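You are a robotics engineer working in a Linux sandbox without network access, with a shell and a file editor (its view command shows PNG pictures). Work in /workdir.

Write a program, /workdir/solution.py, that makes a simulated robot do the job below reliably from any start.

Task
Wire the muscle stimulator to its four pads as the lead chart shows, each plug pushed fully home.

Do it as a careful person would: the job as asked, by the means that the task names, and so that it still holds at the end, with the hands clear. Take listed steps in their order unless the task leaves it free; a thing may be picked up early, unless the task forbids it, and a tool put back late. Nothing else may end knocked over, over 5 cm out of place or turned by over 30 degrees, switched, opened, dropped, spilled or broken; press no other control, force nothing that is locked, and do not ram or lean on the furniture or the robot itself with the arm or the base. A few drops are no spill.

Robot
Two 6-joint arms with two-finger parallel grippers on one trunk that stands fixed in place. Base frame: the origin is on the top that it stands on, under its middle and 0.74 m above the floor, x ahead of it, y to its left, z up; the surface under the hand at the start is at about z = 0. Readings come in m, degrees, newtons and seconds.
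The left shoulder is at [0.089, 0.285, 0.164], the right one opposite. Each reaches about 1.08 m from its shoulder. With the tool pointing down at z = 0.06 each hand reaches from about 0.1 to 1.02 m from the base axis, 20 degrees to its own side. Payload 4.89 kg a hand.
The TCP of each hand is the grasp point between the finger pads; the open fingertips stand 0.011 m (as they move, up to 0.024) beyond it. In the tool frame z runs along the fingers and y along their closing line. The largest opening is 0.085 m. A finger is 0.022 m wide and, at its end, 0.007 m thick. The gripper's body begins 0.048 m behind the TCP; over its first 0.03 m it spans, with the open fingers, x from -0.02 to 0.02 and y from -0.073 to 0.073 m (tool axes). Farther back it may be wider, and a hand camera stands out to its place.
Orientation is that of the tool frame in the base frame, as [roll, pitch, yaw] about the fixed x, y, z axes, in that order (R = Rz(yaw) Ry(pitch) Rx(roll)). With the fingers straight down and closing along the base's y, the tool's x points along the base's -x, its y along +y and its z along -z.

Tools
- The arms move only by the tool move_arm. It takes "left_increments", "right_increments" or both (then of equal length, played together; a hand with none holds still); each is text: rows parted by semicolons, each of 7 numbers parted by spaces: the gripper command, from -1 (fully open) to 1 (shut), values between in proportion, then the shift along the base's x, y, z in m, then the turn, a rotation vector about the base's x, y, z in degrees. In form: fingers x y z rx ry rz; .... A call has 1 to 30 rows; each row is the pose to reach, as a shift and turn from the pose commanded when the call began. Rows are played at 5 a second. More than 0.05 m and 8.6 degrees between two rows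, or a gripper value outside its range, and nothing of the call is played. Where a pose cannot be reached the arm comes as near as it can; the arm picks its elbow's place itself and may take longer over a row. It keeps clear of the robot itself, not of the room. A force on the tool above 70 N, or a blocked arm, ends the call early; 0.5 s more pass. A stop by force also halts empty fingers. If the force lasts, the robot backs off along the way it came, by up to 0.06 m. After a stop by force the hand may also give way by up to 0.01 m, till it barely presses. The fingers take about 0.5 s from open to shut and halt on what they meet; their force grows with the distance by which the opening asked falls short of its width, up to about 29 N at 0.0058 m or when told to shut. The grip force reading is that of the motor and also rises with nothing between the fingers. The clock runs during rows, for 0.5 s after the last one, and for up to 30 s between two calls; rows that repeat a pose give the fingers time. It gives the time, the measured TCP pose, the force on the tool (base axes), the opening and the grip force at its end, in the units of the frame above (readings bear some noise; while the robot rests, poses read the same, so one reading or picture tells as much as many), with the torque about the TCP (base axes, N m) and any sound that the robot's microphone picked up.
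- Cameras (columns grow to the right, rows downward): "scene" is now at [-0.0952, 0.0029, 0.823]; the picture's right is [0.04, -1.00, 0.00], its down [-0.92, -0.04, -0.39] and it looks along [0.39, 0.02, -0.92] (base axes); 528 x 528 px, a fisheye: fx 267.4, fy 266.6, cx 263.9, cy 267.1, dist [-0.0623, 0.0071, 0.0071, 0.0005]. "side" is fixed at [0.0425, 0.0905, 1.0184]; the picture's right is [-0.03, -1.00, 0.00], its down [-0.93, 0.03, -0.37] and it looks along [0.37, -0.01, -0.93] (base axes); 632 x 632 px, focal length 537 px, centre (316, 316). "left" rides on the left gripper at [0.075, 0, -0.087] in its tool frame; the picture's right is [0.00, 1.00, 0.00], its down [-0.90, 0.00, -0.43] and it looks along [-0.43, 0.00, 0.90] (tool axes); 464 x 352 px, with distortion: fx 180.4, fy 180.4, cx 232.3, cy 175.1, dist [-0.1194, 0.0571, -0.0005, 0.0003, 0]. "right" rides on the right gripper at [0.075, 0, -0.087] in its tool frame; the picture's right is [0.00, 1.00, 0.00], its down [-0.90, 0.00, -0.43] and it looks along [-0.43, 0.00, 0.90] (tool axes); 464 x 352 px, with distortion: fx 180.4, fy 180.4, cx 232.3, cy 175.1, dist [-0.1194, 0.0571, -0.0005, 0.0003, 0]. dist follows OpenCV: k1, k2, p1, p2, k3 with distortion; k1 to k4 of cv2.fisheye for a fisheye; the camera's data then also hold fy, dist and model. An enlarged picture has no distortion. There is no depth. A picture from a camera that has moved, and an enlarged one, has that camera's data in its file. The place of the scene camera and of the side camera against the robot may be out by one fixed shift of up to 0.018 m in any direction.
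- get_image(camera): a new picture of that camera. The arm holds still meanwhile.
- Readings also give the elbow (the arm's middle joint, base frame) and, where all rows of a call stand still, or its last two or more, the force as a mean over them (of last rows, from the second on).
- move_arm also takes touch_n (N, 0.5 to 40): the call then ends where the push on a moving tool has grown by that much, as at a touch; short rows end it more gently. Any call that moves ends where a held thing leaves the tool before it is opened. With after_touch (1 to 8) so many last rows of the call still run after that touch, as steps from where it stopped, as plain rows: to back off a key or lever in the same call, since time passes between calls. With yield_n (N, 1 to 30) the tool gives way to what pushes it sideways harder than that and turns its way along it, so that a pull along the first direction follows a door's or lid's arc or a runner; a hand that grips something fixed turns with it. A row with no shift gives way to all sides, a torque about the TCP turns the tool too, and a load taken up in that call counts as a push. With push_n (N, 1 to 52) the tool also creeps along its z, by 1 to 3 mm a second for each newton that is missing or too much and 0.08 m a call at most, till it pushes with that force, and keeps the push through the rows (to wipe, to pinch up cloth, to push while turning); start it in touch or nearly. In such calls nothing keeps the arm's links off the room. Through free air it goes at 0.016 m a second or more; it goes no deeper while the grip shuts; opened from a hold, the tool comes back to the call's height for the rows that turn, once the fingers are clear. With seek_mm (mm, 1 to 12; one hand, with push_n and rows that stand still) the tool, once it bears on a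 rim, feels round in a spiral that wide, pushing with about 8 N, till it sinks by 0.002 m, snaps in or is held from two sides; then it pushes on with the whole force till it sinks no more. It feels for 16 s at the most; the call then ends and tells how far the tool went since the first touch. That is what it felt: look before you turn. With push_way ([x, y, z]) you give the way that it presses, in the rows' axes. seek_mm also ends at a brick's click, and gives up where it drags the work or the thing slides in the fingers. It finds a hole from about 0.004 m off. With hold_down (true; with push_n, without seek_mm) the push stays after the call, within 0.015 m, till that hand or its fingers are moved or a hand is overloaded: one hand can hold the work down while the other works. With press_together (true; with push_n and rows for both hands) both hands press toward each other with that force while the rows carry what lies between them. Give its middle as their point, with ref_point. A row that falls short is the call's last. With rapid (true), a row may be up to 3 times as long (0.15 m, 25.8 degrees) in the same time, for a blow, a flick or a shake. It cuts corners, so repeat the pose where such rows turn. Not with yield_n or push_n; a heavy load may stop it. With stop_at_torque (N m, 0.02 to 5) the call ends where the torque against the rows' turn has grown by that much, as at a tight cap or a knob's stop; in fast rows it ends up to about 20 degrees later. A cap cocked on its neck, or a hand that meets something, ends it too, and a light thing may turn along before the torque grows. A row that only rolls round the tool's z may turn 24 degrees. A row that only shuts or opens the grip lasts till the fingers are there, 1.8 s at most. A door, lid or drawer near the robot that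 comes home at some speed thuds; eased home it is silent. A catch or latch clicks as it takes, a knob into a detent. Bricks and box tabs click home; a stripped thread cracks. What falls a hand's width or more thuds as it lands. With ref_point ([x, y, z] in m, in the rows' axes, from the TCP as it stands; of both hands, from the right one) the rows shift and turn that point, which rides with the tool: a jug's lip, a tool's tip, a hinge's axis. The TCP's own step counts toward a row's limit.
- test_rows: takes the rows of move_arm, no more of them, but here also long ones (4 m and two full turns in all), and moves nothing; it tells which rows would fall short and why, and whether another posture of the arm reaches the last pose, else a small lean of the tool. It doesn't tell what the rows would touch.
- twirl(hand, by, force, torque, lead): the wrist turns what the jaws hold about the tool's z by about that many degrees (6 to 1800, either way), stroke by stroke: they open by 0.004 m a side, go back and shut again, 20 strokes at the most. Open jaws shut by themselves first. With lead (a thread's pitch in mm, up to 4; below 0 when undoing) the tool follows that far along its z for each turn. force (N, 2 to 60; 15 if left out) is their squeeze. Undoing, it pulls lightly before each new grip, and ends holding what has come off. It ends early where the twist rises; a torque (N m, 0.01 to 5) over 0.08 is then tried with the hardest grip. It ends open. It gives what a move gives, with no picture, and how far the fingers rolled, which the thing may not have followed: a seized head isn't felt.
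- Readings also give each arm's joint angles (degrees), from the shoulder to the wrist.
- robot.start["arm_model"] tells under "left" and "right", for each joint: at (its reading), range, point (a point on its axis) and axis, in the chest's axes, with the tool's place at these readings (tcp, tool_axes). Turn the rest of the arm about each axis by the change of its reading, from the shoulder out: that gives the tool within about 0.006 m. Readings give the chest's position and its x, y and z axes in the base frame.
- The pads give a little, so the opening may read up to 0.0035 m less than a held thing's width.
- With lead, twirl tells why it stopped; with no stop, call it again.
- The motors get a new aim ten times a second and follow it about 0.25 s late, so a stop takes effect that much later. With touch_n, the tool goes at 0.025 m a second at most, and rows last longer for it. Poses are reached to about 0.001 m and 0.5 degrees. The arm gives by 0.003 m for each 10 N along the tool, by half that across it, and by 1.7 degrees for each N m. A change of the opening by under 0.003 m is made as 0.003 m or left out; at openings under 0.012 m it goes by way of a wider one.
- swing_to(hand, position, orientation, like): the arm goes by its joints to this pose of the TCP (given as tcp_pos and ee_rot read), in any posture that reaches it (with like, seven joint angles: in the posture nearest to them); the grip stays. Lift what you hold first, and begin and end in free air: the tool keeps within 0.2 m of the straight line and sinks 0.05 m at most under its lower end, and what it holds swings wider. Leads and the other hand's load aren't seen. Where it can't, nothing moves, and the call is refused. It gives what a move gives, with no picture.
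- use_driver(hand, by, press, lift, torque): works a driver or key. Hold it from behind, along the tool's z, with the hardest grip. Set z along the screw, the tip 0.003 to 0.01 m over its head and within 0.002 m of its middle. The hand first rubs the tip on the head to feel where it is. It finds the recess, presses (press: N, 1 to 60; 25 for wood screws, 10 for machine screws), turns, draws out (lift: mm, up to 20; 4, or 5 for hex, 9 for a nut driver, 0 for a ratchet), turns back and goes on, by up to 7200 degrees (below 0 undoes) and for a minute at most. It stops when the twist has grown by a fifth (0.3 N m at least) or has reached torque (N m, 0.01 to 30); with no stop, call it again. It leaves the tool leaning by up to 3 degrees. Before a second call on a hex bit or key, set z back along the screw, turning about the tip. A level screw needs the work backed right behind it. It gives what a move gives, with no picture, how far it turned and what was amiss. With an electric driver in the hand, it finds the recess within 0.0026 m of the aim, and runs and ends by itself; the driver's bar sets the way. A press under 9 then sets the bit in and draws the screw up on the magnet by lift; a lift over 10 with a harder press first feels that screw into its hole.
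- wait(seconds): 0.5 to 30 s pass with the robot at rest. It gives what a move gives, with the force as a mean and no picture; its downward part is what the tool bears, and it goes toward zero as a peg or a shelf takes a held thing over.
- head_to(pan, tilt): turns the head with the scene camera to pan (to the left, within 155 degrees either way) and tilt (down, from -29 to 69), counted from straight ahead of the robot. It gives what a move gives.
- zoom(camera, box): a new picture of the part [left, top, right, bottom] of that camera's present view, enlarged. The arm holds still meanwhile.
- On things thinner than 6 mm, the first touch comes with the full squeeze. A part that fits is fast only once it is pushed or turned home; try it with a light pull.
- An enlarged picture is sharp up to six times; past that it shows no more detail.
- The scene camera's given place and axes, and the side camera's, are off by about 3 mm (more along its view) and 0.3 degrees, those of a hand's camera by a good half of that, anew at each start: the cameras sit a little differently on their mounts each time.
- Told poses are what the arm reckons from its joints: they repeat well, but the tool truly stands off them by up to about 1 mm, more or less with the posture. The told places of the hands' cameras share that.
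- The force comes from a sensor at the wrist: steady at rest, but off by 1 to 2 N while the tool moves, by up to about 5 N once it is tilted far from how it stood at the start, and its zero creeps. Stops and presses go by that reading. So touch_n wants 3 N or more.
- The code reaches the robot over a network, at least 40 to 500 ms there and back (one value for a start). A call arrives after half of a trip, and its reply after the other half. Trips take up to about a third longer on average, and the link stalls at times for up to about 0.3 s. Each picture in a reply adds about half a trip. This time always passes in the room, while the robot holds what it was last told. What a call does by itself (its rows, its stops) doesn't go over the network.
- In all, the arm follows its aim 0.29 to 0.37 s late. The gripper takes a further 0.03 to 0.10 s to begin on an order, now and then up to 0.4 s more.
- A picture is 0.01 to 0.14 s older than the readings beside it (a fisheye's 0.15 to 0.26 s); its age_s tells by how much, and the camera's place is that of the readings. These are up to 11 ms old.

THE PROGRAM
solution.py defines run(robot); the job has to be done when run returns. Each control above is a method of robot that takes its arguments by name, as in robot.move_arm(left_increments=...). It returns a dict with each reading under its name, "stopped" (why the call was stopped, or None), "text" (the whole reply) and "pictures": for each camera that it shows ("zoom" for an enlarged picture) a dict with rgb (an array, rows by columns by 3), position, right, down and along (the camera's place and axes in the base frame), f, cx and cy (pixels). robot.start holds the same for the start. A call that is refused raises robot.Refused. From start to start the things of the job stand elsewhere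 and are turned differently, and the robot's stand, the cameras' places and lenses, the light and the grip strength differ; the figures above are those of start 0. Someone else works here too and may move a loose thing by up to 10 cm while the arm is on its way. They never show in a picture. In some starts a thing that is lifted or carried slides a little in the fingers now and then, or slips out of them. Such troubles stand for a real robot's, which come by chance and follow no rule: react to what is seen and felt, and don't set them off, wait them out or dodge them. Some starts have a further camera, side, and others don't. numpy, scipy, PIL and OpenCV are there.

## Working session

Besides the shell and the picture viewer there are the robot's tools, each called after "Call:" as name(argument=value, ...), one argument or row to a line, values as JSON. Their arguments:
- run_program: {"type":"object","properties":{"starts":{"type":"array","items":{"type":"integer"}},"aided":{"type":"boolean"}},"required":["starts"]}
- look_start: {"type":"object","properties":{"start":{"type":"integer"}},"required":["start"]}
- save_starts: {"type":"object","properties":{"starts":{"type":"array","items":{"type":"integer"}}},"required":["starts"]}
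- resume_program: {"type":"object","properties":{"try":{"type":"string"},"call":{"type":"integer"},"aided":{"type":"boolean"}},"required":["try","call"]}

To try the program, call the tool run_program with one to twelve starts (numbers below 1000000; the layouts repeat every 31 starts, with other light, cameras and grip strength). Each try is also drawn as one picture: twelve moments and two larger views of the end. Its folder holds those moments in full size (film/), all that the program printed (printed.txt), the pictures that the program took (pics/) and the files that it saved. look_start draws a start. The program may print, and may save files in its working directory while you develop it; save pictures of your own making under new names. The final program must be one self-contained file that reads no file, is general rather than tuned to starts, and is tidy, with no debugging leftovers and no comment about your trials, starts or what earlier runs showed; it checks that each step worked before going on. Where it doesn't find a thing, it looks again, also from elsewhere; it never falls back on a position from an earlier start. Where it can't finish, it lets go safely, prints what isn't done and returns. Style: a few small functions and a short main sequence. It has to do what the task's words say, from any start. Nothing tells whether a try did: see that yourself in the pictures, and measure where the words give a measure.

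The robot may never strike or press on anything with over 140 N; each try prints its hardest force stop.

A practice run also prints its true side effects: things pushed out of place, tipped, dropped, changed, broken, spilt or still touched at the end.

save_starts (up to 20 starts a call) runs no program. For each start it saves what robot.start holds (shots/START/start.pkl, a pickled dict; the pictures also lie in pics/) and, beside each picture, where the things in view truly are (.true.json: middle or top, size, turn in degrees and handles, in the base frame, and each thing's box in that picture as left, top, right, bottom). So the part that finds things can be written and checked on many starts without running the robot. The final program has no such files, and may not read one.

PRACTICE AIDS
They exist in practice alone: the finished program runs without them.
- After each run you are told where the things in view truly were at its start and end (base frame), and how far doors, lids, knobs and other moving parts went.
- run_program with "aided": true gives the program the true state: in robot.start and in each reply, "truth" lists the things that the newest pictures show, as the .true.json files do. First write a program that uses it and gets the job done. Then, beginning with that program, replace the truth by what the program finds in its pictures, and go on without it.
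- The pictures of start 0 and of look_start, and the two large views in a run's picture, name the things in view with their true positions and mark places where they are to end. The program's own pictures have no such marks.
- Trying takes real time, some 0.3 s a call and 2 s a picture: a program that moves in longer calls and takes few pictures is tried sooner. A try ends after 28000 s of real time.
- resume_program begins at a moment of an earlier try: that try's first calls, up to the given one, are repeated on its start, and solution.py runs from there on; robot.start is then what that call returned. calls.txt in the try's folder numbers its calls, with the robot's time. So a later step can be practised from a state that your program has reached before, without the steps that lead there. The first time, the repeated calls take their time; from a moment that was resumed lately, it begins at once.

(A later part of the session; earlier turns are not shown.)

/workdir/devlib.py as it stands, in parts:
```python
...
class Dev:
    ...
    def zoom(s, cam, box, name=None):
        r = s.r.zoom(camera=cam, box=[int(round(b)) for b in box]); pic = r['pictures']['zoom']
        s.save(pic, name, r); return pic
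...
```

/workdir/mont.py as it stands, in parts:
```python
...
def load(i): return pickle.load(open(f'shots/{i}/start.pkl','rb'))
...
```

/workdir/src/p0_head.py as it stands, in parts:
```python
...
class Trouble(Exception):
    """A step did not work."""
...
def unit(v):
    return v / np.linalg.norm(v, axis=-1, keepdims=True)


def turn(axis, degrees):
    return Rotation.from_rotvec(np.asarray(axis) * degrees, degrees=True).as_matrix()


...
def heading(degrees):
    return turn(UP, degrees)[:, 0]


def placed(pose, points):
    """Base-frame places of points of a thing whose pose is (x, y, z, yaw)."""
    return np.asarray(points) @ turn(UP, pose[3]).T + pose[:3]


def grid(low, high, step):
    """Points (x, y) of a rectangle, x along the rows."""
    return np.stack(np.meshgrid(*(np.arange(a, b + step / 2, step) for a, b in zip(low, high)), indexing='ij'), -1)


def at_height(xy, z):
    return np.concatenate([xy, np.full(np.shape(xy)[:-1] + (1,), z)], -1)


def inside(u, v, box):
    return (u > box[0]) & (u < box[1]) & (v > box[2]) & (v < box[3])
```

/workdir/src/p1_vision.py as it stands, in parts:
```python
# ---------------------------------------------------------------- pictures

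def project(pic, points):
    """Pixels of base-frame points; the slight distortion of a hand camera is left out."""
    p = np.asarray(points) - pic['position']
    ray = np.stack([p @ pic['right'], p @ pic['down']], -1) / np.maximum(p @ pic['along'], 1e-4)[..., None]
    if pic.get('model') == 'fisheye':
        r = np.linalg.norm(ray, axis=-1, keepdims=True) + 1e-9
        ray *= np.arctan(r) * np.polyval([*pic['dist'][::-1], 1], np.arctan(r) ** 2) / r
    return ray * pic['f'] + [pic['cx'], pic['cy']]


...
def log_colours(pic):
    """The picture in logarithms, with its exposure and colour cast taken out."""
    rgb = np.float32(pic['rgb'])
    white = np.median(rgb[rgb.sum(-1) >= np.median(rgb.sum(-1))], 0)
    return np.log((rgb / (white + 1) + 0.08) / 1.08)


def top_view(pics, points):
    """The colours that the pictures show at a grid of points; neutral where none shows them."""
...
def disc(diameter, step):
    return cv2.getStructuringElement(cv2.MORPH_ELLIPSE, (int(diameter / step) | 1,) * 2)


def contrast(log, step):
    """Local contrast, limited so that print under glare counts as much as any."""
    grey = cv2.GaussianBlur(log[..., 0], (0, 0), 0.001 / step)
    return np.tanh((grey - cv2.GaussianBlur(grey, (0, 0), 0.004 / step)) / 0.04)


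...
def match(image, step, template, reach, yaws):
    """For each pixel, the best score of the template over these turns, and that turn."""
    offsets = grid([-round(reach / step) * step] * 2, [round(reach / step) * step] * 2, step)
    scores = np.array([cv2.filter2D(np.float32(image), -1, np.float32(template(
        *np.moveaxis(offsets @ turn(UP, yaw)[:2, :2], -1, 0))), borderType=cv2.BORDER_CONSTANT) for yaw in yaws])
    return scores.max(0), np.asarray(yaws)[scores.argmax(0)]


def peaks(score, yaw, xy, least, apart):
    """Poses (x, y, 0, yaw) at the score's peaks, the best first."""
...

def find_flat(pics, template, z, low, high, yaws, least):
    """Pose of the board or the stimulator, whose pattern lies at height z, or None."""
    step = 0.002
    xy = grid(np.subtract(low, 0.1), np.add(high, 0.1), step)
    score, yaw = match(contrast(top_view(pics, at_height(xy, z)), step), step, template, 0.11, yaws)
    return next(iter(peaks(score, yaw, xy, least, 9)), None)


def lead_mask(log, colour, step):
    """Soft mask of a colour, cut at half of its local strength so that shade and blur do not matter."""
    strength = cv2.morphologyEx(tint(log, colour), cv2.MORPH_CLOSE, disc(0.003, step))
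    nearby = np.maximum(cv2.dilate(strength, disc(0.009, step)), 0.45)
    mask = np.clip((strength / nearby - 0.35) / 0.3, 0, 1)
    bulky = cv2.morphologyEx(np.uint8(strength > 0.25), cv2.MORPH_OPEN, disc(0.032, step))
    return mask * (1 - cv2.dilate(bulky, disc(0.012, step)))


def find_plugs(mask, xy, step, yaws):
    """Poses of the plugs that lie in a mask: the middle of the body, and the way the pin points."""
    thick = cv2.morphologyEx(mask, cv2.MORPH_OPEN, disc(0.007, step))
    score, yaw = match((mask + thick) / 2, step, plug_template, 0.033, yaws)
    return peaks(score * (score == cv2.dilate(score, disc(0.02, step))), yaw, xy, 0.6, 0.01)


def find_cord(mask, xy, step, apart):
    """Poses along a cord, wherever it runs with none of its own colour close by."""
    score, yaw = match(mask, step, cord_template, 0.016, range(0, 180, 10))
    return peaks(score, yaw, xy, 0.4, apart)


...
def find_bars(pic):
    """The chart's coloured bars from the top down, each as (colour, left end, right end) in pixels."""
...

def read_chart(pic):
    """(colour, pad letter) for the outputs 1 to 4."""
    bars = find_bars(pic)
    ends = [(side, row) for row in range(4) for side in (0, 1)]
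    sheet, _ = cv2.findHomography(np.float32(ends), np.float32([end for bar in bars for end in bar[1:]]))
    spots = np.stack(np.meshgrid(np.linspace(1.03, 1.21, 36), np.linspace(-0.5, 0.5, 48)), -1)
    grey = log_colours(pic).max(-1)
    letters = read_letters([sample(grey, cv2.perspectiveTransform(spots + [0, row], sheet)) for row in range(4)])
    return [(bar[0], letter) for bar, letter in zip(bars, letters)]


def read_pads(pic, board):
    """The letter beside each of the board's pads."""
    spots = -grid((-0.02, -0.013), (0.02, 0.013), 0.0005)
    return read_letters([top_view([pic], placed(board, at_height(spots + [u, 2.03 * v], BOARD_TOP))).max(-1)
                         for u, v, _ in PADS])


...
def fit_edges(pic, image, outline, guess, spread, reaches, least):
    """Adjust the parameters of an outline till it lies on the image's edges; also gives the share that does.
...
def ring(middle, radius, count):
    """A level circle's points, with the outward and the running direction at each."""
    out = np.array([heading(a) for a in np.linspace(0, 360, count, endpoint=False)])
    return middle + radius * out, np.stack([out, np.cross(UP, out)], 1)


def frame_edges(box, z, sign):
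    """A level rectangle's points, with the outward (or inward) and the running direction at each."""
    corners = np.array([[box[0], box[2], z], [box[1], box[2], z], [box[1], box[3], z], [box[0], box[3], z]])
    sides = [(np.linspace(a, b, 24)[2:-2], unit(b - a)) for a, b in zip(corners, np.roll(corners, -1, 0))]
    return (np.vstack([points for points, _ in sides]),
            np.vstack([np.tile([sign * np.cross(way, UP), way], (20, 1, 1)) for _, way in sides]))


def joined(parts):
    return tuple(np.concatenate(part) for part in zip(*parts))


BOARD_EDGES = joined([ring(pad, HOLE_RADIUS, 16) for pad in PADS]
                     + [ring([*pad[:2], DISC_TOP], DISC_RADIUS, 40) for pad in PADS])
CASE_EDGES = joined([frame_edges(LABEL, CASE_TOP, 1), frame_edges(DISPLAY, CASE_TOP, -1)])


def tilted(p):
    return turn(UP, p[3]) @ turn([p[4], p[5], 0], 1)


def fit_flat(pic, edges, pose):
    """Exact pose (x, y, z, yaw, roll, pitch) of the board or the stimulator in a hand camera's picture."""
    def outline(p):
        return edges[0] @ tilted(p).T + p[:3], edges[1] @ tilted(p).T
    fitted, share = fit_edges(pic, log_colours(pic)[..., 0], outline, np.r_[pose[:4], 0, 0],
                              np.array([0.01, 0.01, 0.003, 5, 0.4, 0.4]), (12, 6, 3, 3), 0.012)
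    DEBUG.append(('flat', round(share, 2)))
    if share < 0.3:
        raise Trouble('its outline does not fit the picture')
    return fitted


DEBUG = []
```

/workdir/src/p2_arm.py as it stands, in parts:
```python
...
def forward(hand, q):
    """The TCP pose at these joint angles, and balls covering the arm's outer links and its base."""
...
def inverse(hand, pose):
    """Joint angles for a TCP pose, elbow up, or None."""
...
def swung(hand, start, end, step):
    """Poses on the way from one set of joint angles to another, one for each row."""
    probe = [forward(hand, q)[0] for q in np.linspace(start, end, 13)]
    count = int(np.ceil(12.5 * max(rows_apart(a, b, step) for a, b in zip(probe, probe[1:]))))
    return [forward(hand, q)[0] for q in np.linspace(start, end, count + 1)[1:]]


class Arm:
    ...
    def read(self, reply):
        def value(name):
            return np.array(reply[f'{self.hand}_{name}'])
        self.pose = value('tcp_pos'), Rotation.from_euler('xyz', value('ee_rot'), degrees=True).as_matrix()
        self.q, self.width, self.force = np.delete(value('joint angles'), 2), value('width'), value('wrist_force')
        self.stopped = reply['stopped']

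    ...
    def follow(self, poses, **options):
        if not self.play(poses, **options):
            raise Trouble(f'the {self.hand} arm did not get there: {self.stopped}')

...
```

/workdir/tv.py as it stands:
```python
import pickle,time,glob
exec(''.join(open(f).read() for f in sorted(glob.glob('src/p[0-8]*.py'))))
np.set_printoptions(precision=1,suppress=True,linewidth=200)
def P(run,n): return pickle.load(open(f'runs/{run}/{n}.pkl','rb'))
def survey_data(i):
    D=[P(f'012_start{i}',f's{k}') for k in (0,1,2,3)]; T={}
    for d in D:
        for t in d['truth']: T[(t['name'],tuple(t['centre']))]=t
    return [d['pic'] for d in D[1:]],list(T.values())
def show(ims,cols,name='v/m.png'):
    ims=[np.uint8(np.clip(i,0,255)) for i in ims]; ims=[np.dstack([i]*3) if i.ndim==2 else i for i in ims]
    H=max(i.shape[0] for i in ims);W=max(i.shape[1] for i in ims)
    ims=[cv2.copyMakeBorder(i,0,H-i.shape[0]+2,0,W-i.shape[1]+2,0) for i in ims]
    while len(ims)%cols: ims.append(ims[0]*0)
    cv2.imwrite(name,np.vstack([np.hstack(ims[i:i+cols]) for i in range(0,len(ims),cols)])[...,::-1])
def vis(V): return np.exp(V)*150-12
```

```bash
cd /workdir; python - <<'E'
import re
s=open('src/p1_vision.py').read()
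s=s.replace('''def read_chart(pic):
    """(colour, pad letter) for the outputs 1 to 4."""
    bars = find_bars(pic)
    ends = [(side, row) for row in range(4) for side in (0, 1)]
    sheet, _ = cv2.findHomography(np.float32(ends), np.float32([end for bar in bars for end in bar[1:]]))
''','''def chart_sheet(bars):
    """The map from (share of a bar's length, line) on the chart to pixels."""
    ends = [(side, row) for row in range(4) for side in (0, 1)]
    return cv2.findHomography(np.float32(ends), np.float32([end for bar in bars for end in bar[1:]]))[0]


def read_chart(pic):
    """(colour, pad letter) for the outputs 1 to 4."""
    bars = find_bars(pic)
    sheet = chart_sheet(bars)
''')
s=s.replace('''

DEBUG = []
''','''

def plug_axes(axis, toward):
    """Columns: the way of the pin, the side, and the way across that lies nearest to the given one."""
    side = unit(np.cross(toward, axis))
    return np.c_[axis, side, np.cross(axis, side)]


def plug_edges(eye, middle, axis, bare):
    """The outline of a plug's body seen from a point, with its sides from this far behind its front on."""
    _, side, facing = plug_axes(axis, eye - middle).T
    points, steps = [], []
    for sign in (1, -1):
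        grazing = np.arccos(PLUG_RADIUS / ((eye - middle) @ facing))
        out = np.cos(grazing) * facing + sign * np.sin(grazing) * side
        for along in np.linspace(BODY / 2 - bare, BODY / 2 - 0.001, max(4, int(bare * 1500))):
            points.append(middle + along * axis + PLUG_RADIUS * out)
            steps.append([-out, axis])
        for end, angles in ((1, range(26, 62, 4)), (-1, range(48, 64, 4))):
            half = -facing if end * (eye - middle) @ axis > BODY / 2 else facing
            for a in np.radians(angles):
                points.append(middle + end * BODY / 2 * axis + PLUG_RADIUS * (np.cos(a) * half + sign * np.sin(a) * side))
                steps.append([-end * axis, sign * np.cos(a) * side - np.sin(a) * half])
    return np.array(points), np.array(steps)


def chroma(pic, colour):
    """How much of this colour the picture has, in a measure that blur leaves edges in place in."""
    red, green, blue = np.moveaxis(np.exp(log_colours(pic)), -1, 0)
    return ((red - green + 1.155j * (blue - (red + green) / 2)) * np.exp(-1j * np.radians(HUES[colour]))).real


def fit_plug(pic, colour, middle, axis, bare, spread, reaches):
    """Exact middle and axis of a plug; spread is how far it may be off: along, aside, across, and in its two turns."""
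    axes = plug_axes(axis, pic['position'] - middle)

    def plug(p):
        return middle + axes @ p[:3], turn(axes[:, 1:] @ p[3:], 1) @ axis
    image = chroma(pic, colour)
    fitted, share = fit_edges(pic, image / np.percentile(image, 97), lambda p: plug_edges(pic['position'], *plug(p), bare),
                              np.zeros(5), np.array(spread), reaches, 0.03)
    DEBUG.append(('plug', round(share, 2), (fitted * [1e3, 1e3, 1e3, 1, 1]).round(2).tolist()))
    if share < 0.4:
        raise Trouble(f'the {colour} plug is not where it should be')
    return plug(fitted)


DEBUG = []
''')
open('src/p1_vision.py','w').write(s)
E
cat > src/p3_scene.py <<'E'
# ---------------------------------------------------------------- the scene

@dataclass
class Lead:
    """A line of the chart, and which of its ends ('pad', 'output') are seated."""
    colour: str
    output: int
    letter: str
    pad: int
    seated: set = field(default_factory=set)
    setbacks: int = 0


@dataclass
class Scene:
    """What the head camera shows. Marks are the points of the table that have a lead's colour."""
    eye: np.ndarray
    leads: list
    poses: dict
    wall: float = 9.0
    clutter: np.ndarray = None
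    marks: dict = field(default_factory=dict)
    cords: dict = field(default_factory=dict)
    plugs: dict = field(default_factory=dict)
    obstacles: list = field(default_factory=list)

    def hole(self, lead, end):
        """Where this end of the lead belongs, and the way that it goes in."""
        pose = self.poses[end]
        if end == 'pad':
            return placed(pose, PADS[lead.pad]), -UP
        return placed(pose, SOCKETS[lead.output]), heading(pose[3])

    def seated_body(self, lead, end, length):
        hole, way = self.hole(lead, end)
        return hole - np.linspace(0.004, length, 8)[:, None] * way

    def shadow(self, points):
        """The points of the table that these points hide from the head camera."""
        return (self.eye + (points - self.eye) * self.eye[2] / (self.eye[2] - points[..., 2:]))[..., :2]

    def map_obstacles(self):
        """List what stands on the table, each as the points that it covers and its height."""
        board, case = self.poses['pad'], self.poses['output']
        found = [(self.clutter, 0.2), (footprint(case, CASE), CASE_TOP), (footprint(board, BOARD), BOARD_TOP),
                 (np.vstack([ring(pad, 0.012, 12)[0] for pad in placed(board, PADS)]), PADS[0, 2])]
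        for lead in self.leads:
            for end in lead.seated:
                body = self.seated_body(lead, end, 0.045)
                found.append((np.vstack([ring(point, PLUG_RADIUS, 6)[0] for point in body]), body[-1, 2] + PLUG_RADIUS))
        self.obstacles = [(cKDTree(points[:, :2]), top) for points, top in found if len(points)]


def footprint(pose, box, z=0):
    return placed(pose, at_height(grid(box[::2], box[1::2], 0.005), z).reshape(-1, 3))


def distance_to(xy, points, most=1.0):
    """How far each of the places xy lies from the nearest of the points, on the table."""
    if not len(points):
        return np.full(np.shape(xy)[:-1], most)
    tree = cKDTree(np.asarray(points)[:, :2])
    return np.minimum(tree.query(np.asarray(xy)[..., :2], distance_upper_bound=most)[0], most)


def near(xy, points, distance):
    return distance_to(xy, points, distance) < distance


class Head:
    """The camera on the robot's head."""

    def __init__(self, robot):
        self.robot, self.chart = robot, None

    def aim(self, pan):
        self.robot.head_to(pan=pan, tilt=67)
        self.lens = self.robot.get_image(camera='scene')['pictures']['scene']

    def look(self, points):
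        """An undistorted picture that takes in these points."""
        pixels = project(self.lens, points)
        middle, half = (pixels.min(0) + pixels.max(0)) / 2, np.ptp(pixels, axis=0).max() / 2
        box = np.clip([middle - half, middle + half], 0, self.lens['rgb'].shape[1::-1]).ravel()
        return self.robot.zoom(camera='scene', box=np.round(box).astype(int).tolist())['pictures']['zoom']

    def look_over(self, xs, ys):
        return self.look([[x, y, 0] for x in np.linspace(*xs, 3) for y in np.linspace(*ys, 3)])

    def behind_chart(self, xy):
        """Which places on the table the chart hides."""
        sheet = np.linalg.inv(chart_sheet(find_bars(self.chart)))
        spots = cv2.perspectiveTransform(project(self.chart, at_height(xy, 0)), sheet)
        return inside(spots[..., 0], spots[..., 1], (-0.3, 1.3, -2.5, 3.6))


def find_wall(view, xy):
    """The y of the dark crease at the foot of a wall to the left, if there is one."""
    profile = np.median(view[xy[:, 0, 0] > 0.25].mean(-1), 0)
    dip = (ndimage.gaussian_filter1d(profile, 12) - ndimage.gaussian_filter1d(profile, 2)) * (xy[0, :, 1] > 0.5)
    return xy[0, dip.argmax(), 1] if dip.max() > 0.1 else 9.0


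def large_parts(mask, gap, area, step):
    """The parts of a mask, joined over this gap, that cover at least this area."""
    parts, _ = ndimage.label(cv2.dilate(np.uint8(mask), disc(gap, step)))
    return (np.bincount(parts.ravel(), mask.ravel())[parts] * step ** 2 > area) & (parts > 0)


def find_clutter(view, step, known):
    """Mask of whatever else stands on the table, with all that it hides."""
    edges = (ndimage.gaussian_gradient_magnitude(view.mean(-1), 0.002 / step) > 15 * step) & ~known
    edges &= large_parts(edges, 0.012, 0.0006, step)
    border = int(0.05 / step)
    closed = cv2.morphologyEx(np.pad(np.uint8(edges), border), cv2.MORPH_CLOSE, disc(0.06, step))
    closed[-border:] = closed[:, :border] = 1
    filled = ndimage.binary_fill_holes(closed)[border:-border, border:-border]
    return filled & large_parts(filled, step, 0.003, step)


def find_flats(pics):
    """Poses of the board, which takes the leads' pad ends, and of the stimulator."""
    yaws = range(-45, 46, 3)
    poses = {'pad': find_flat(pics, 'pad', (0.1, -0.3), (0.55, 0.6), yaws, 0.45),
             'output': find_flat(pics, 'output', (0.2, -0.1), (0.5, 0.7), yaws, 0.35)}
    if any(pose is None for pose in poses.values()):
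        raise Trouble('the pad board or the stimulator is not in view')
    return poses


def find_leads(scene, masks, xy, step):
    """Note the marks of each lead, and the loose plugs and the cord of those that are not yet wired."""
    for colour, mask in masks.items():
        mask = mask * large_parts(mask > 0.5, 0.009, 0.00012, step)
        scene.marks[colour], scene.cords[colour], scene.plugs[colour] = xy[mask > 0.5], [], []
        lead = next(lead for lead in scene.leads if lead.colour == colour)
        if len(lead.seated) < 2 and len(scene.marks[colour]):
            crop = ndimage.find_objects(cv2.dilate(np.uint8(mask > 0.5), disc(0.02, step)))[0]
            seated = [spot for end in lead.seated for spot in scene.shadow(scene.seated_body(lead, end, 0.05))]
            cord = find_cord(mask[crop], xy[crop], step, 0.015)
            plugs = find_plugs(mask[crop], xy[crop], step, range(0, 360, 10))
            scene.cords[colour] = [spot for spot in cord if not near(spot, seated, 0.05)]
            scene.plugs[colour] = [plug for plug in plugs if not near(plug, seated, 0.02)][:2 - len(lead.seated)]


def survey(head, leads):
    """Find everything on the table; both arms have to be parked."""
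    pics = [head.look_over((0.02, 0.66), (y - 0.24, y + 0.24)) for y in (-0.24, 0.22, 0.7)]
    scene, step = Scene(pics[0]['position'], leads, find_flats(pics)), 0.0015
    board, case = scene.poses['pad'], scene.poses['output']
    xy = grid((0.0, -0.5), (0.66, 1.0), step)
    view = top_view(pics, at_height(xy, 0.004))
    scene.wall = find_wall(view, xy)
    bases = near(xy, scene.shadow(np.vstack([forward(hand, PARK)[2][:, :3] for hand in MIRROR])), 0.085)
    post = near(xy, scene.shadow(POST_BALLS[[0, 1, 2, -1], :3]), 0.07)
    label = near(xy, scene.shadow(footprint(case, LABEL, CASE_TOP)), 0.008)
    body = np.vstack([footprint(case, CASE, z) for z in np.linspace(0, CASE_TOP, 5)])
    things = near(xy, np.vstack([scene.shadow(body), footprint(board, BOARD)[:, :2]]), 0.025)
    masks = {colour: lead_mask(view, colour, step) * ~(label | bases) for colour in HUES}
    coloured = cv2.dilate(np.uint8(sum(masks.values()) > 0.5), disc(0.022, step)) > 0
    clutter = head.behind_chart(xy) | find_clutter(
        view, step, bases | post | things | coloured | (xy[..., 1] > scene.wall - 0.03))
    scene.clutter = xy[::4, ::4][clutter[::4, ::4]]
    find_leads(scene, {colour: mask * ~clutter * (xy[..., 1] < scene.wall + 0.01) for colour, mask in masks.items()},
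               xy, step)
    scene.map_obstacles()
    return scene


def read_wiring(head):
    """The leads as the chart lists them, each with its output and its pad."""
    bars = find_bars(wide := head.look_over((0.4, 0.95), (-0.3, 0.55)))
    corners = cv2.perspectiveTransform(np.float32([[[-0.4, -2.5], [1.4, -2.5], [-0.4, 4], [1.4, 4]]]), chart_sheet(bars))[0]
    head.chart = head.look([wide['position'] + wide['along'] * wide['f'] + wide['right'] * (u - wide['cx'])
                            + wide['down'] * (v - wide['cy']) for u, v in corners])
    board = find_flats([head.look_over((0.02, 0.66), (y - 0.24, y + 0.24)) for y in (-0.1, 0.35)])['pad']
    letters = read_pads(head.look(footprint(board, 1.15 * np.array(BOARD))), board)
    return [Lead(colour, output, letter, letters.index(letter))
            for output, (colour, letter) in enumerate(read_chart(head.chart))]


# ---------------------------------------------------------------- keeping clear

def hand_balls(pose):
    return np.c_[HAND_BALLS[:, :3] @ pose[1].T + pose[0], HAND_BALLS[:, 3]]


def parked_balls(hand):
    pose, links, base = forward(hand, PARK)
    return np.vstack([hand_balls(pose), links, base])


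FIXED_BALLS = {'left': np.vstack([parked_balls('right'), POST_BALLS]),
               'right': np.vstack([parked_balls('left'), POST_BALLS])}


def clearance(scene, hand, pose):
    """The least gap, at this pose, between the arm and the scene or the rest of the robot."""
    q = inverse(hand, pose)
    if q is None:
        return -1
    (_, links, base), tool = forward(hand, q), hand_balls(pose)
    balls = np.vstack([tool, links])
    gaps = [scene.wall - 0.005 - (balls[:, 1] + balls[:, 3]).max(),
            np.subtract(*np.vstack([tool[~FINGER_BALLS], links])[:, 2:].T).min() + 0.01]
    for tree, top in scene.obstacles:
        gaps.append((np.hypot(tree.query(balls[:, :2])[0], np.maximum(balls[:, 2] - top, 0)) - balls[:, 3]).min())
    for ours, theirs, kept in ((balls[:len(tool) + 6], base, 0.036), (tool, links[-9:], 0.03),
                               (tool, links[8:14], 0.03), (balls, FIXED_BALLS[hand], 0.03)):
        gaps.append((cdist(ours[:, :3], theirs[:, :3]) - ours[:, 3:] - theirs[:, 3]).min() - kept)
    return min(gaps)


def room(scene, hand, *poses):
    return min(clearance(scene, hand, pose) for pose in poses)


def best_of(options, gap_of, enough=0.015, least=0.002):
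    """Of (cost, option) pairs, the option with the most room for its cost; None if none has room."""
    best, score = None, -np.inf
    for cost, option in sorted(options, key=lambda pair: pair[0]):
        if enough - cost <= score:
            break
        gap = min(gap_of(option), enough)
        if gap > least and gap - cost > score:
            best, score = option, gap - cost
    return best


def travel(arm, scene, goal, via=(), step=0.045, least=-0.005):
    """Swing the arm to a pose, raising it on the way as far as it takes to pass everything."""
    stops = [inverse(arm.hand, pose) for pose in (arm.told, *via, goal)]
    stops[0] = arm.q if stops[0] is None else stops[0]
    if any(q is None for q in stops):
        raise Trouble(f'that is out of the {arm.hand} arm\'s reach')

    def path(rises):
        first, last = (q - [0, rise, 0, rise / 2, 0, 0] for q, rise in zip((stops[0], stops[-1]), rises))
        corners = [stops[0], first, *stops[1:-1], last, stops[-1]]
        return [pose for a, b in zip(corners, corners[1:]) for pose in swung(arm.hand, a, b, step)] or [goal]

    def gap(rises):
        gaps = [1]
        for pose in path(rises):
            away = min(np.linalg.norm(pose[0] - end[0]) for end in (arm.told, goal))
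            if away > 0.03:
                gaps += [clearance(scene, arm.hand, pose), pose[0][2] - min(arm.told[0][2], goal[0][2]) + 0.04]
        return min(gaps)
    rises = best_of([(sum(rises) / 4000, rises) for rises in product((0, 10, 20, 35), repeat=2)], gap, 0.025, least)
    if rises is None:
        raise Trouble(f'the {arm.hand} arm has no clear way there')
    arm.follow(path(rises))


def park(arm, scene):
    travel(arm, scene, forward(arm.hand, PARK)[0], least=-9)


E
python - <<'E'
s=open('/workdir/src/p1_vision.py').read()
old=s[s.index('def find_flat('):s.index('def lead_mask')]
new='''def find_flat(pics, end, low, high, yaws, least):
    """Pose of the thing that takes this end of the leads, within a rectangle, or None."""
    template, z = (board_template, BOARD_TOP) if end == 'pad' else (case_template, CASE_TOP)
    step = 0.002
    xy = grid(np.subtract(low, 0.1), np.add(high, 0.1), step)
    score, yaw = match(contrast(top_view(pics, at_height(xy, z)), step), step, template, 0.11, yaws)
    DEBUG.append((end, round(score.max(), 2)))
    return next(iter(peaks(score, yaw, xy, least, 9)), None)


'''
s=s.replace(old,new)
s=s.replace('''BOARD_EDGES = joined([ring(pad, HOLE_RADIUS, 16) for pad in PADS]
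                     + [ring([*pad[:2], DISC_TOP], DISC_RADIUS, 40) for pad in PADS])
CASE_EDGES = joined([frame_edges(LABEL, CASE_TOP, 1), frame_edges(DISPLAY, CASE_TOP, -1)])
''','''EDGES = {'pad': joined([ring(pad, HOLE_RADIUS, 16) for pad in PADS]
                       + [ring([*pad[:2], DISC_TOP], DISC_RADIUS, 40) for pad in PADS]),
         'output': joined([frame_edges(LABEL, CASE_TOP, 1), frame_edges(DISPLAY, CASE_TOP, -1)])}
''')
s=s.replace('def fit_flat(pic, edges, pose):','def fit_flat(pic, end, pose):').replace('return edges[0] @ tilted(p).T + p[:3], edges[1] @ tilted(p).T','return EDGES[end][0] @ tilted(p).T + p[:3], EDGES[end][1] @ tilted(p).T')
open('/workdir/src/p1_vision.py','w').write(s)
E
cat > tv1.py <<'E'
from tv import *
import sys
def draw(scene,pics,z=0.004):
    step=0.002; xy=grid((0,-0.5),(0.66,1.0),step); im=np.ascontiguousarray(np.uint8(np.clip(vis(top_view(pics,at_height(xy,z)))*1.1,0,255))[::-1,::-1])
    def px(p): return (int(round((1.0-p[1])/step)),int(round((0.66-p[0])/step)))
    for p in scene.clutter: cv2.circle(im,px(p),0,(255,0,255),-1)
    cv2.line(im,px((0,scene.wall)),px((0.66,scene.wall)),(255,0,255),1)
    for c in HUES:
        for p in scene.cords[c]: cv2.line(im,px(p[:3]-0.004*heading(p[3])),px(p[:3]+0.004*heading(p[3])),(0,0,0),1)
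        for p in scene.plugs[c]: cv2.circle(im,px(p),5,(255,255,255),1); cv2.line(im,px(p),px(p[:3]+0.035*heading(p[3])),(0,255,255),1)
    for pose,box in ((scene.poses['pad'],BOARD),(scene.poses['output'],CASE)):
        cv2.polylines(im,[np.int32([px(placed(pose,[u,v,0])) for u,v in ((box[0],box[2]),(box[1],box[2]),(box[1],box[3]),(box[0],box[3]))])],True,(255,128,0),1)
    return im
class FakeHead(Head):
    def __init__(s,pics,chart=None): s.pics=list(pics); s.chart=chart
    def look_over(s,*a): return s.pics.pop(0)
def mkleads(): return [Lead('red',0,'C',2),Lead('blue',1,'B',1),Lead('yellow',2,'D',3),Lead('green',3,'A',0)]
def chartpic(pics):
    for p in pics:
        try: find_bars(p); return p
        except Trouble: pass
if __name__=='__main__':
    ims=[]
    for i in map(int,sys.argv[1:]):
        pics,T=survey_data(i); t0=time.time(); sc=survey(FakeHead(pics,chartpic(pics)),mkleads()); ims.append(draw(sc,pics)); print(i,round(time.time()-t0,1),round(sc.wall,3),[len(sc.cords[c]) for c in HUES],[len(sc.plugs[c]) for c in HUES])
    show(ims,2)
E
python tv1.py 0 1 2 3 4 5 6 7 8 10
```

```text
0 1.8 0.645 [28, 29, 31, 28] [2, 2, 2, 2]
1 1.6 0.838 [28, 29, 25, 21] [2, 2, 2, 2]
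2 1.8 0.937 [14, 38, 27, 15] [2, 2, 2, 2]
3 1.6 0.637 [30, 31, 29, 27] [2, 2, 2, 2]
4 1.8 0.834 [31, 34, 23, 16] [2, 2, 0, 2]
5 2.0 0.832 [27, 30, 27, 31] [2, 2, 2, 1]
6 1.9 0.93 [27, 31, 25, 20] [2, 2, 2, 2]Traceback (most recent call last):
  File "/workdir/tv1.py", line 25, in <module>
    pics,T=survey_data(i); t0=time.time(); sc=survey(FakeHead(pics,chartpic(pics)),mkleads()); ims.append(draw(sc,pics)); print(i,round(time.time()-t0,1),round(sc.wall,3),[len(sc.cords[c]) for c in HUES],[len(sc.plugs[c]) for c in HUES])
                                              ~~~~~~^^^^^^^^^^^^^^^^^^^^^^^^^^^^^^^^^^^^^^^^^
  File "<string>", line 698, in survey
  File "<string>", line 629, in behind_chart
  File "<string>", line 231, in find_bars
  File "<string>", line 92, in log_colours
TypeError: 'NoneType' object is not subscriptable
```

View /workdir/v/m.png

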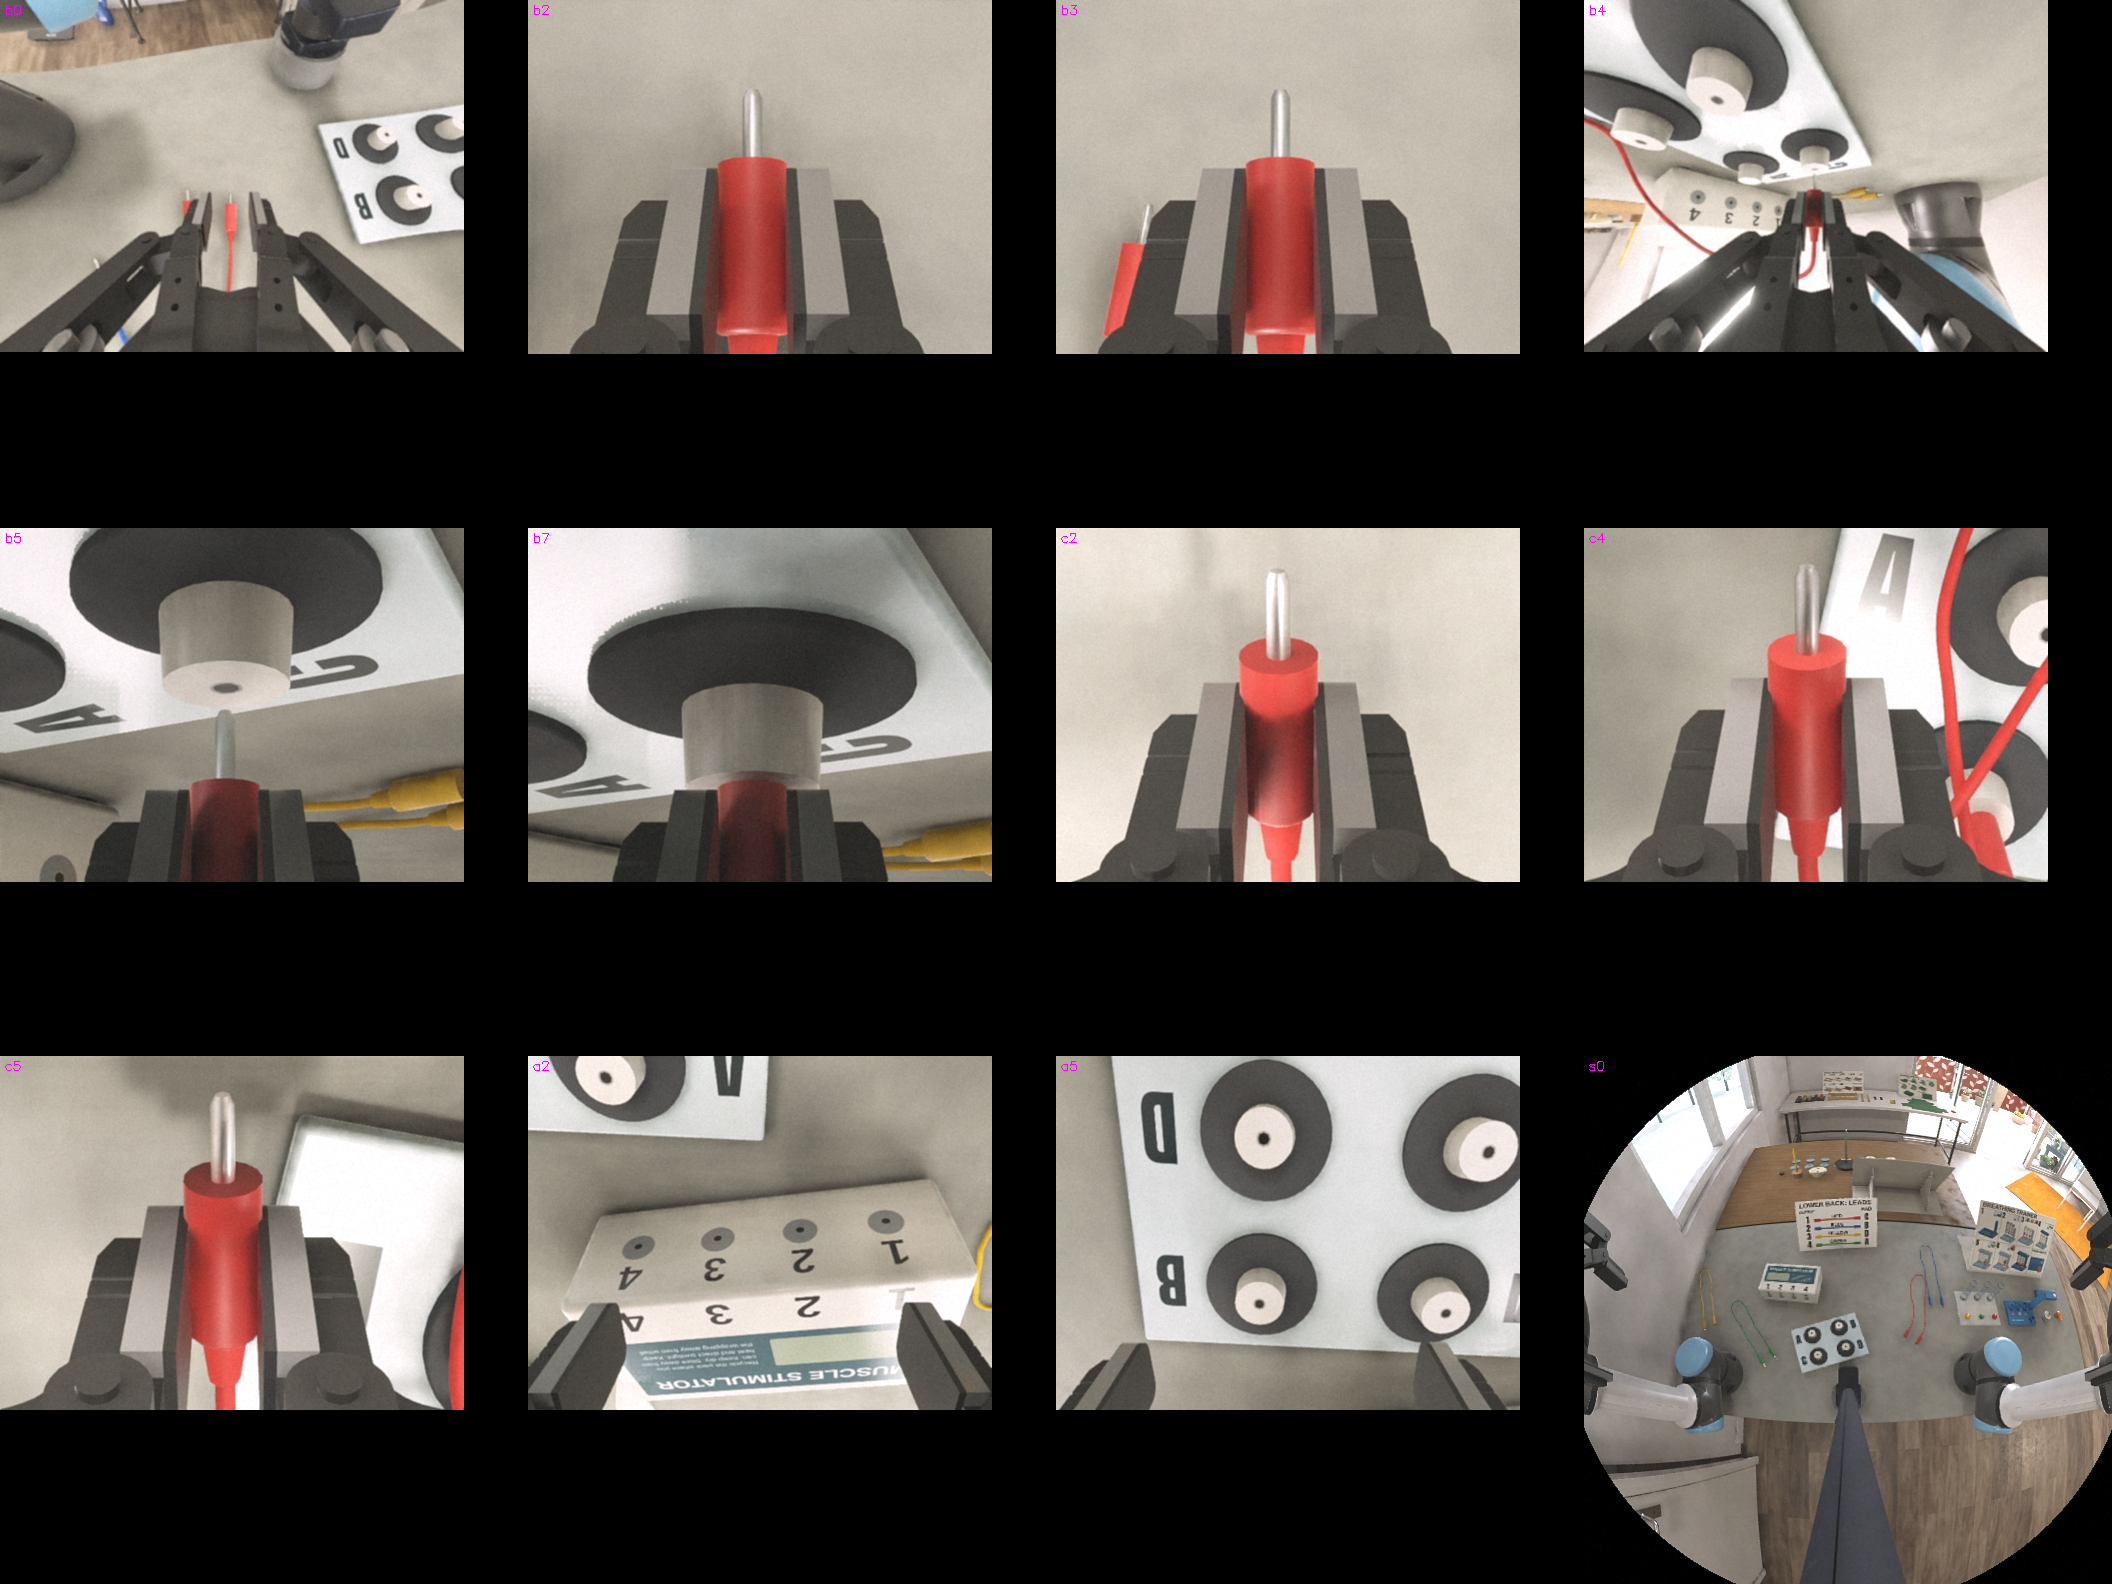

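```bash
cd /workdir; cat > devtail.py <<'E'


# ---- dev wrapper
import pickle, time, sys
np.set_printoptions(precision=4, suppress=True, linewidth=220)
_LOG = open('log.txt', 'w', buffering=1)
class _D(list):
    def append(self, x): print('   ', x, file=_LOG)
DEBUG = _D()
class _Spy:
    def __init__(s, r): s.r, s.start, s.Refused, s.n, s.calls, s.last, s.t0 = r, r.start, r.Refused, 0, 0, r.start, time.time()
    def __getattr__(s, name):
        def call(**kw):
            out = getattr(s.r, name)(**kw); s.calls += 1
            f = sys._getframe(1); who = []
            while f and len(who) < 4:
                if f.f_code.co_name not in ('play', 'follow', 'go', '<listcomp>', 'call', '<lambda>'): who.append(f.f_code.co_name)
                f = f.f_back
            who = '<'.join(who[:3])
            if name == 'move_arm':
                s.last = out; h = 'left' if 'left_increments' in kw else 'right'
                print(s.calls, f"t{out['t']:.0f}", who, h[0], np.array(out[h+'_tcp_pos']), np.round(out[h+'_ee_rot']).astype(int).tolist(), 'F', out[h+'_wrist_force'], 'w', out[h+'_width'], out[h+'_finger_force'], out['stopped'] or '', file=_LOG)
            elif name == 'zoom':
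                pic = out['pictures']['zoom']; s.n += 1
                pickle.dump({'pic': pic, 'who': who, 'cam': kw['camera'], 'truth': out.get('truth'), 'read': {k: v for k, v in s.last.items() if k not in ('pictures', 'truth', 'arm_model')}}, open(f'z{s.n:03d}.pkl', 'wb'))
                print(s.calls, f'z{s.n:03d}', who, kw['camera'], f'real {time.time()-s.t0:.0f}', file=_LOG)
            return out
        return call
_run = globals().get('trial') or run
_print = print
def print(*a, **k):
    _print(*a, **k)
    if 'file' not in k: _print('##', *a, file=_LOG)
def run(robot):
    _run(_Spy(robot))
E
cat > build.sh <<'E'
#!/bin/bash
# build.sh [final | trialfile]
cd /workdir
if [ "$1" = final ]; then cat src/p[0-8]*.py | grep -v DEBUG | cat -s > /dev/null; python strip.py; else cat src/p[0-8]*.py $1 devtail.py > solution.py; fi
python -m py_compile solution.py
E
chmod +x build.sh
cat > t4.py <<'E'
def tool_axes(pin, across, lean):
    z = np.sin(np.radians(lean)) * pin + np.cos(np.radians(lean)) * across
    side = unit(np.cross(across, pin))
    return np.c_[np.cross(side, z), side, z]
def trial(robot):
    arms = {hand: Arm(robot, hand) for hand in MIRROR}
    for arm in arms.values():
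        arm.opening = 0.028
        arm.follow(swung(arm.hand, arm.q, PARK, 0.045))
    head = Head(robot); head.aim(0)
    leads = read_wiring(head); print([(l.colour, l.output, l.letter, l.pad) for l in leads])
    scene = survey(head, leads); print(scene.poses)
    arm = arms['right']; case, board = scene.poses['output'], scene.poses['pad']
    def view(at, R, dist, zoom):
        cam = at - dist * (R @ [-0.3, 0, 0.95])
        try:
            travel(arm, scene, (cam - R @ LENS_PLACE, R)); arm.look(at, zoom)
        except Trouble as e: print(e)
    arm.opening = 0.085
    for lean, yaw in ((20, 0), (45, 0), (65, 0), (60, 35), (40, 80)):
        view(placed(case, [-0.01, 0, 0.06]), tool_axes(heading(case[3] + yaw), -UP, lean) , 0.22, 2)
    for lean, yaw in ((20, 0), (55, 40), (60, 100)):
        view(placed(board, [0, 0, 0.01]), tool_axes(heading(board[3] + yaw), -UP, lean), 0.22, 2)
    park(arm, scene)
E
./build.sh t4.py
```

```text
(no output)
```

Call:
run_program(
  starts=[0,7],
  aided=true,
)

```text
start 0: the program ran to its end; ended at 42 s after 21 calls; force stops 0; side effects: none; picture: runs/015_start0/film.png
truly, at the start (base frame, m): red lead middle [0.336, -0.224, 0.004]; red plug middle [0.204, -0.156, 0.006], turned -102.0 degrees; red plug middle [0.191, -0.2, 0.006], turned -96.0 degrees; blue lead middle [0.369, -0.201, 0.003]; blue plug middle [0.235, -0.242, 0.006], turned -51.0 degrees; blue plug middle [0.243, -0.296, 0.006], turned -70.0 degrees; yellow lead middle [0.317, 0.358, 0.002]; yellow plug middle [0.168, 0.355, 0.006], turned -79.0 degrees; yellow plug middle [0.177, 0.309, 0.006], turned -79.0 degrees; green lead middle [0.437, 0.442, 0.003]; green plug middle [0.29, 0.415, 0.006], turned -70.0 degrees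; green plug middle [0.307, 0.37, 0.006], turned -73.0 degrees; lead chart middle [0.585, -0.091, 0.089], turned -85.0 degrees; muscle stimulator middle [0.37, 0.195, 0.037], turned -82.0 degrees; leaflet middle [0.881, -0.23, 0.133], turned 90.0 degrees
truly, at the end (base frame, m): red lead middle [0.336, -0.224, 0.004]; red plug middle [0.204, -0.156, 0.006], turned -102.0 degrees; red plug middle [0.191, -0.2, 0.006], turned -96.0 degrees; blue lead middle [0.369, -0.201, 0.003]; blue plug middle [0.235, -0.242, 0.006], turned -51.0 degrees; blue plug middle [0.243, -0.296, 0.006], turned -70.0 degrees; yellow lead middle [0.317, 0.358, 0.002]; yellow plug middle [0.168, 0.355, 0.006], turned -79.0 degrees; yellow plug middle [0.177, 0.309, 0.006], turned -79.0 degrees; green lead middle [0.437, 0.442, 0.003]; green plug middle [0.29, 0.415, 0.006], turned -70.0 degrees; green plug middle [0.307, 0.37, 0.006], turned -73.0 degrees
[('red', 0, 'C', 2), ('blue', 1, 'B', 1), ('yellow', 2, 'D', 3), ('green', 3, 'A', 0)]
{'pad': array([ 0.2  ,  0.092,  0.   , -3.   ]), 'output': array([0.378, 0.204, 0.   , 9.   ])}
that is out of the right arm's reach
the right arm has no clear way there
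the right arm has no clear way there
the right arm has no clear way there
that is out of the right arm's reach

start 7: the program crashed; ended at 13 s after 6 calls; force stops 0; side effects: none; picture: runs/015_start7/film.png
truly, at the start (base frame, m): red lead middle [0.465, 0.011, 0.002]; red plug middle [0.356, 0.012, 0.006], turned -73.0 degrees; red plug middle [0.37, -0.031, 0.006], turned -73.0 degrees; blue lead middle [0.293, -0.109, 0.002]; blue plug middle [0.166, -0.046, 0.006], turned -121.0 degrees; blue plug middle [0.143, -0.086, 0.006], turned -121.0 degrees; yellow lead middle [0.289, 0.583, 0.002]; yellow plug middle [0.168, 0.57, 0.006], turned -111.0 degrees; yellow plug middle [0.152, 0.527, 0.006], turned -111.0 degrees; green lead middle [0.455, 0.596, 0.002]; green plug middle [0.308, 0.573, 0.006], turned -73.0 degrees; green plug middle [0.321, 0.53, 0.006], turned -73.0 degrees; lead chart middle [0.575, 0.093, 0.089], turned -89.0 degrees; clear tube middle [0.345, -0.225, 0.064], turned 180.0 degrees; pad board middle [0.229, 0.149, 0.014], turned -94.0 degrees; clear tube middle [0.345, -0.285, 0.064], turned 180.0 degrees
truly, at the end (base frame, m): red lead middle [0.465, 0.011, 0.002]; red plug middle [0.356, 0.012, 0.006], turned -73.0 degrees; red plug middle [0.37, -0.031, 0.006], turned -73.0 degrees; blue lead middle [0.293, -0.109, 0.002]; blue plug middle [0.166, -0.046, 0.006], turned -121.0 degrees; blue plug middle [0.143, -0.086, 0.006], turned -121.0 degrees; yellow lead middle [0.289, 0.583, 0.002]; yellow plug middle [0.168, 0.57, 0.006], turned -111.0 degrees; yellow plug middle [0.152, 0.527, 0.006], turned -111.0 degrees; green lead middle [0.455, 0.596, 0.002]; green plug middle [0.308, 0.573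, 0.006], turned -73.0 degrees; green plug middle [0.321, 0.53, 0.006], turned -73.0 degrees
Traceback (most recent call last):
  File "solution.py", line 854, in run
    _run(_Spy(robot))
    ~~~~^^^^^^^^^^^^^
  File "solution.py", line 806, in trial
    leads = read_wiring(head); print([(l.colour, l.output, l.letter, l.pad) for l in leads])
  File "solution.py", line 709, in read_wiring
    bars = find_bars(wide := head.look_over((0.4, 0.95), (-0.3, 0.55)))
  File "solution.py", line 247, in find_bars
    raise Trouble('the lead chart is not in view')
<run_path>.Trouble: the lead chart is not in view
```

```bash
cd /workdir; cat >> tv.py <<'E'
def Z(run,n): return P(run,f'z{n:03d}')
E
cat > zz.py <<'E'
import sys,pickle,cv2,numpy as np
run=sys.argv[1]; cols=int(sys.argv[2]); sc=float(sys.argv[3]); ims=[]
for n in sys.argv[4:]:
    r=run
    if ':' in n: r,n=n.split(':')
    im=pickle.load(open(f'runs/{r}/z{int(n):03d}.pkl','rb'))['pic']['rgb']; im=cv2.resize(im,None,fx=sc,fy=sc,interpolation=cv2.INTER_AREA); cv2.putText(im,n,(3,14),0,0.5,(255,0,255),1); ims.append(im)
H=max(i.shape[0] for i in ims);W=max(i.shape[1] for i in ims)
ims=[cv2.copyMakeBorder(i,0,H-i.shape[0]+2,0,W-i.shape[1]+2,0) for i in ims]
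while len(ims)%cols: ims.append(ims[0]*0)
cv2.imwrite('v/m.png',np.vstack([np.hstack(ims[i:i+cols]) for i in range(0,len(ims),cols)])[...,::-1])
E
cat runs/015_start0/log.txt; python zz.py 015_start0 4 0.7 015_start7:1 1 2 5 9 10 11
```

```text
1 t5 trial<run<<module> r [-0.0396 -0.2136  0.6725] [-180, 0, -100] F [-0.2, 0.6, -0.2] w 0.0277 0.0 
2 t10 trial<run<<module> l [-0.0399  0.2147  0.6722] [180, 0, 100] F [0.9, 0.1, 0.0] w 0.0285 0.1 
5 z001 look<look_over<read_wiring scene real 17
6 z002 look<read_wiring<trial scene real 19
7 z003 look<look_over<read_wiring scene real 21
8 z004 look<look_over<read_wiring scene real 22
    ('pad', np.float32(0.81))
    ('output', np.float32(0.63))
9 z005 look<read_wiring<trial scene real 25
    [[0.82 0.69 0.61 0.68]
 [0.66 0.9  0.74 0.9 ]
 [0.68 0.82 0.83 0.83]
 [0.69 0.87 0.75 0.93]]
    [[0.68 0.83 0.83 0.84]
 [0.66 0.87 0.74 0.89]
 [0.67 0.87 0.74 0.94]
 [0.8  0.67 0.6  0.67]]
## [('red', 0, 'C', 2), ('blue', 1, 'B', 1), ('yellow', 2, 'D', 3), ('green', 3, 'A', 0)]
10 z006 look<look_over<survey scene real 27
11 z007 look<look_over<survey scene real 29
12 z008 look<look_over<survey scene real 30
    ('pad', np.float32(0.83))
    ('output', np.float32(0.63))
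## {'pad': array([ 0.2  ,  0.092,  0.   , -3.   ]), 'output': array([0.378, 0.204, 0.   , 9.   ])}
13 t24 travel<view<trial r [0.2247 0.1432 0.4031] [-167, -14, -18] F [-0.1, 0.0, 0.2] w 0.0851 0.1 
14 t26 travel<view<trial r [0.3185 0.1944 0.171 ] [180, -20, 9] F [0.0, -0.3, -0.1] w 0.0851 0.0 
15 z009 look<view<trial right real 44
16 t29 travel<view<trial r [0.2761 0.1886 0.1402] [-180, -45, 9] F [0.7, -0.6, -0.7] w 0.0851 0.0 
17 z010 look<view<trial right real 48
18 t31 travel<view<trial r [0.256  0.1855 0.1048] [180, -64, 9] F [0.7, -0.7, -1.2] w 0.0851 0.1 
19 z011 look<view<trial right real 51
## that is out of the right arm's reach
## the right arm has no clear way there
## the right arm has no clear way there
## the right arm has no clear way there
## that is out of the right arm's reach
20 t39 travel<park<trial r [0.1062 0.1219 0.5218] [-157, -4, -59] F [0.4, 0.2, -0.5] w 0.0851 0.1 
21 t42 travel<park<trial r [-0.0387 -0.2135  0.6726] [-180, 0, -100] F [-0.1, 0.5, -0.2] w 0.0851 0.0 
```

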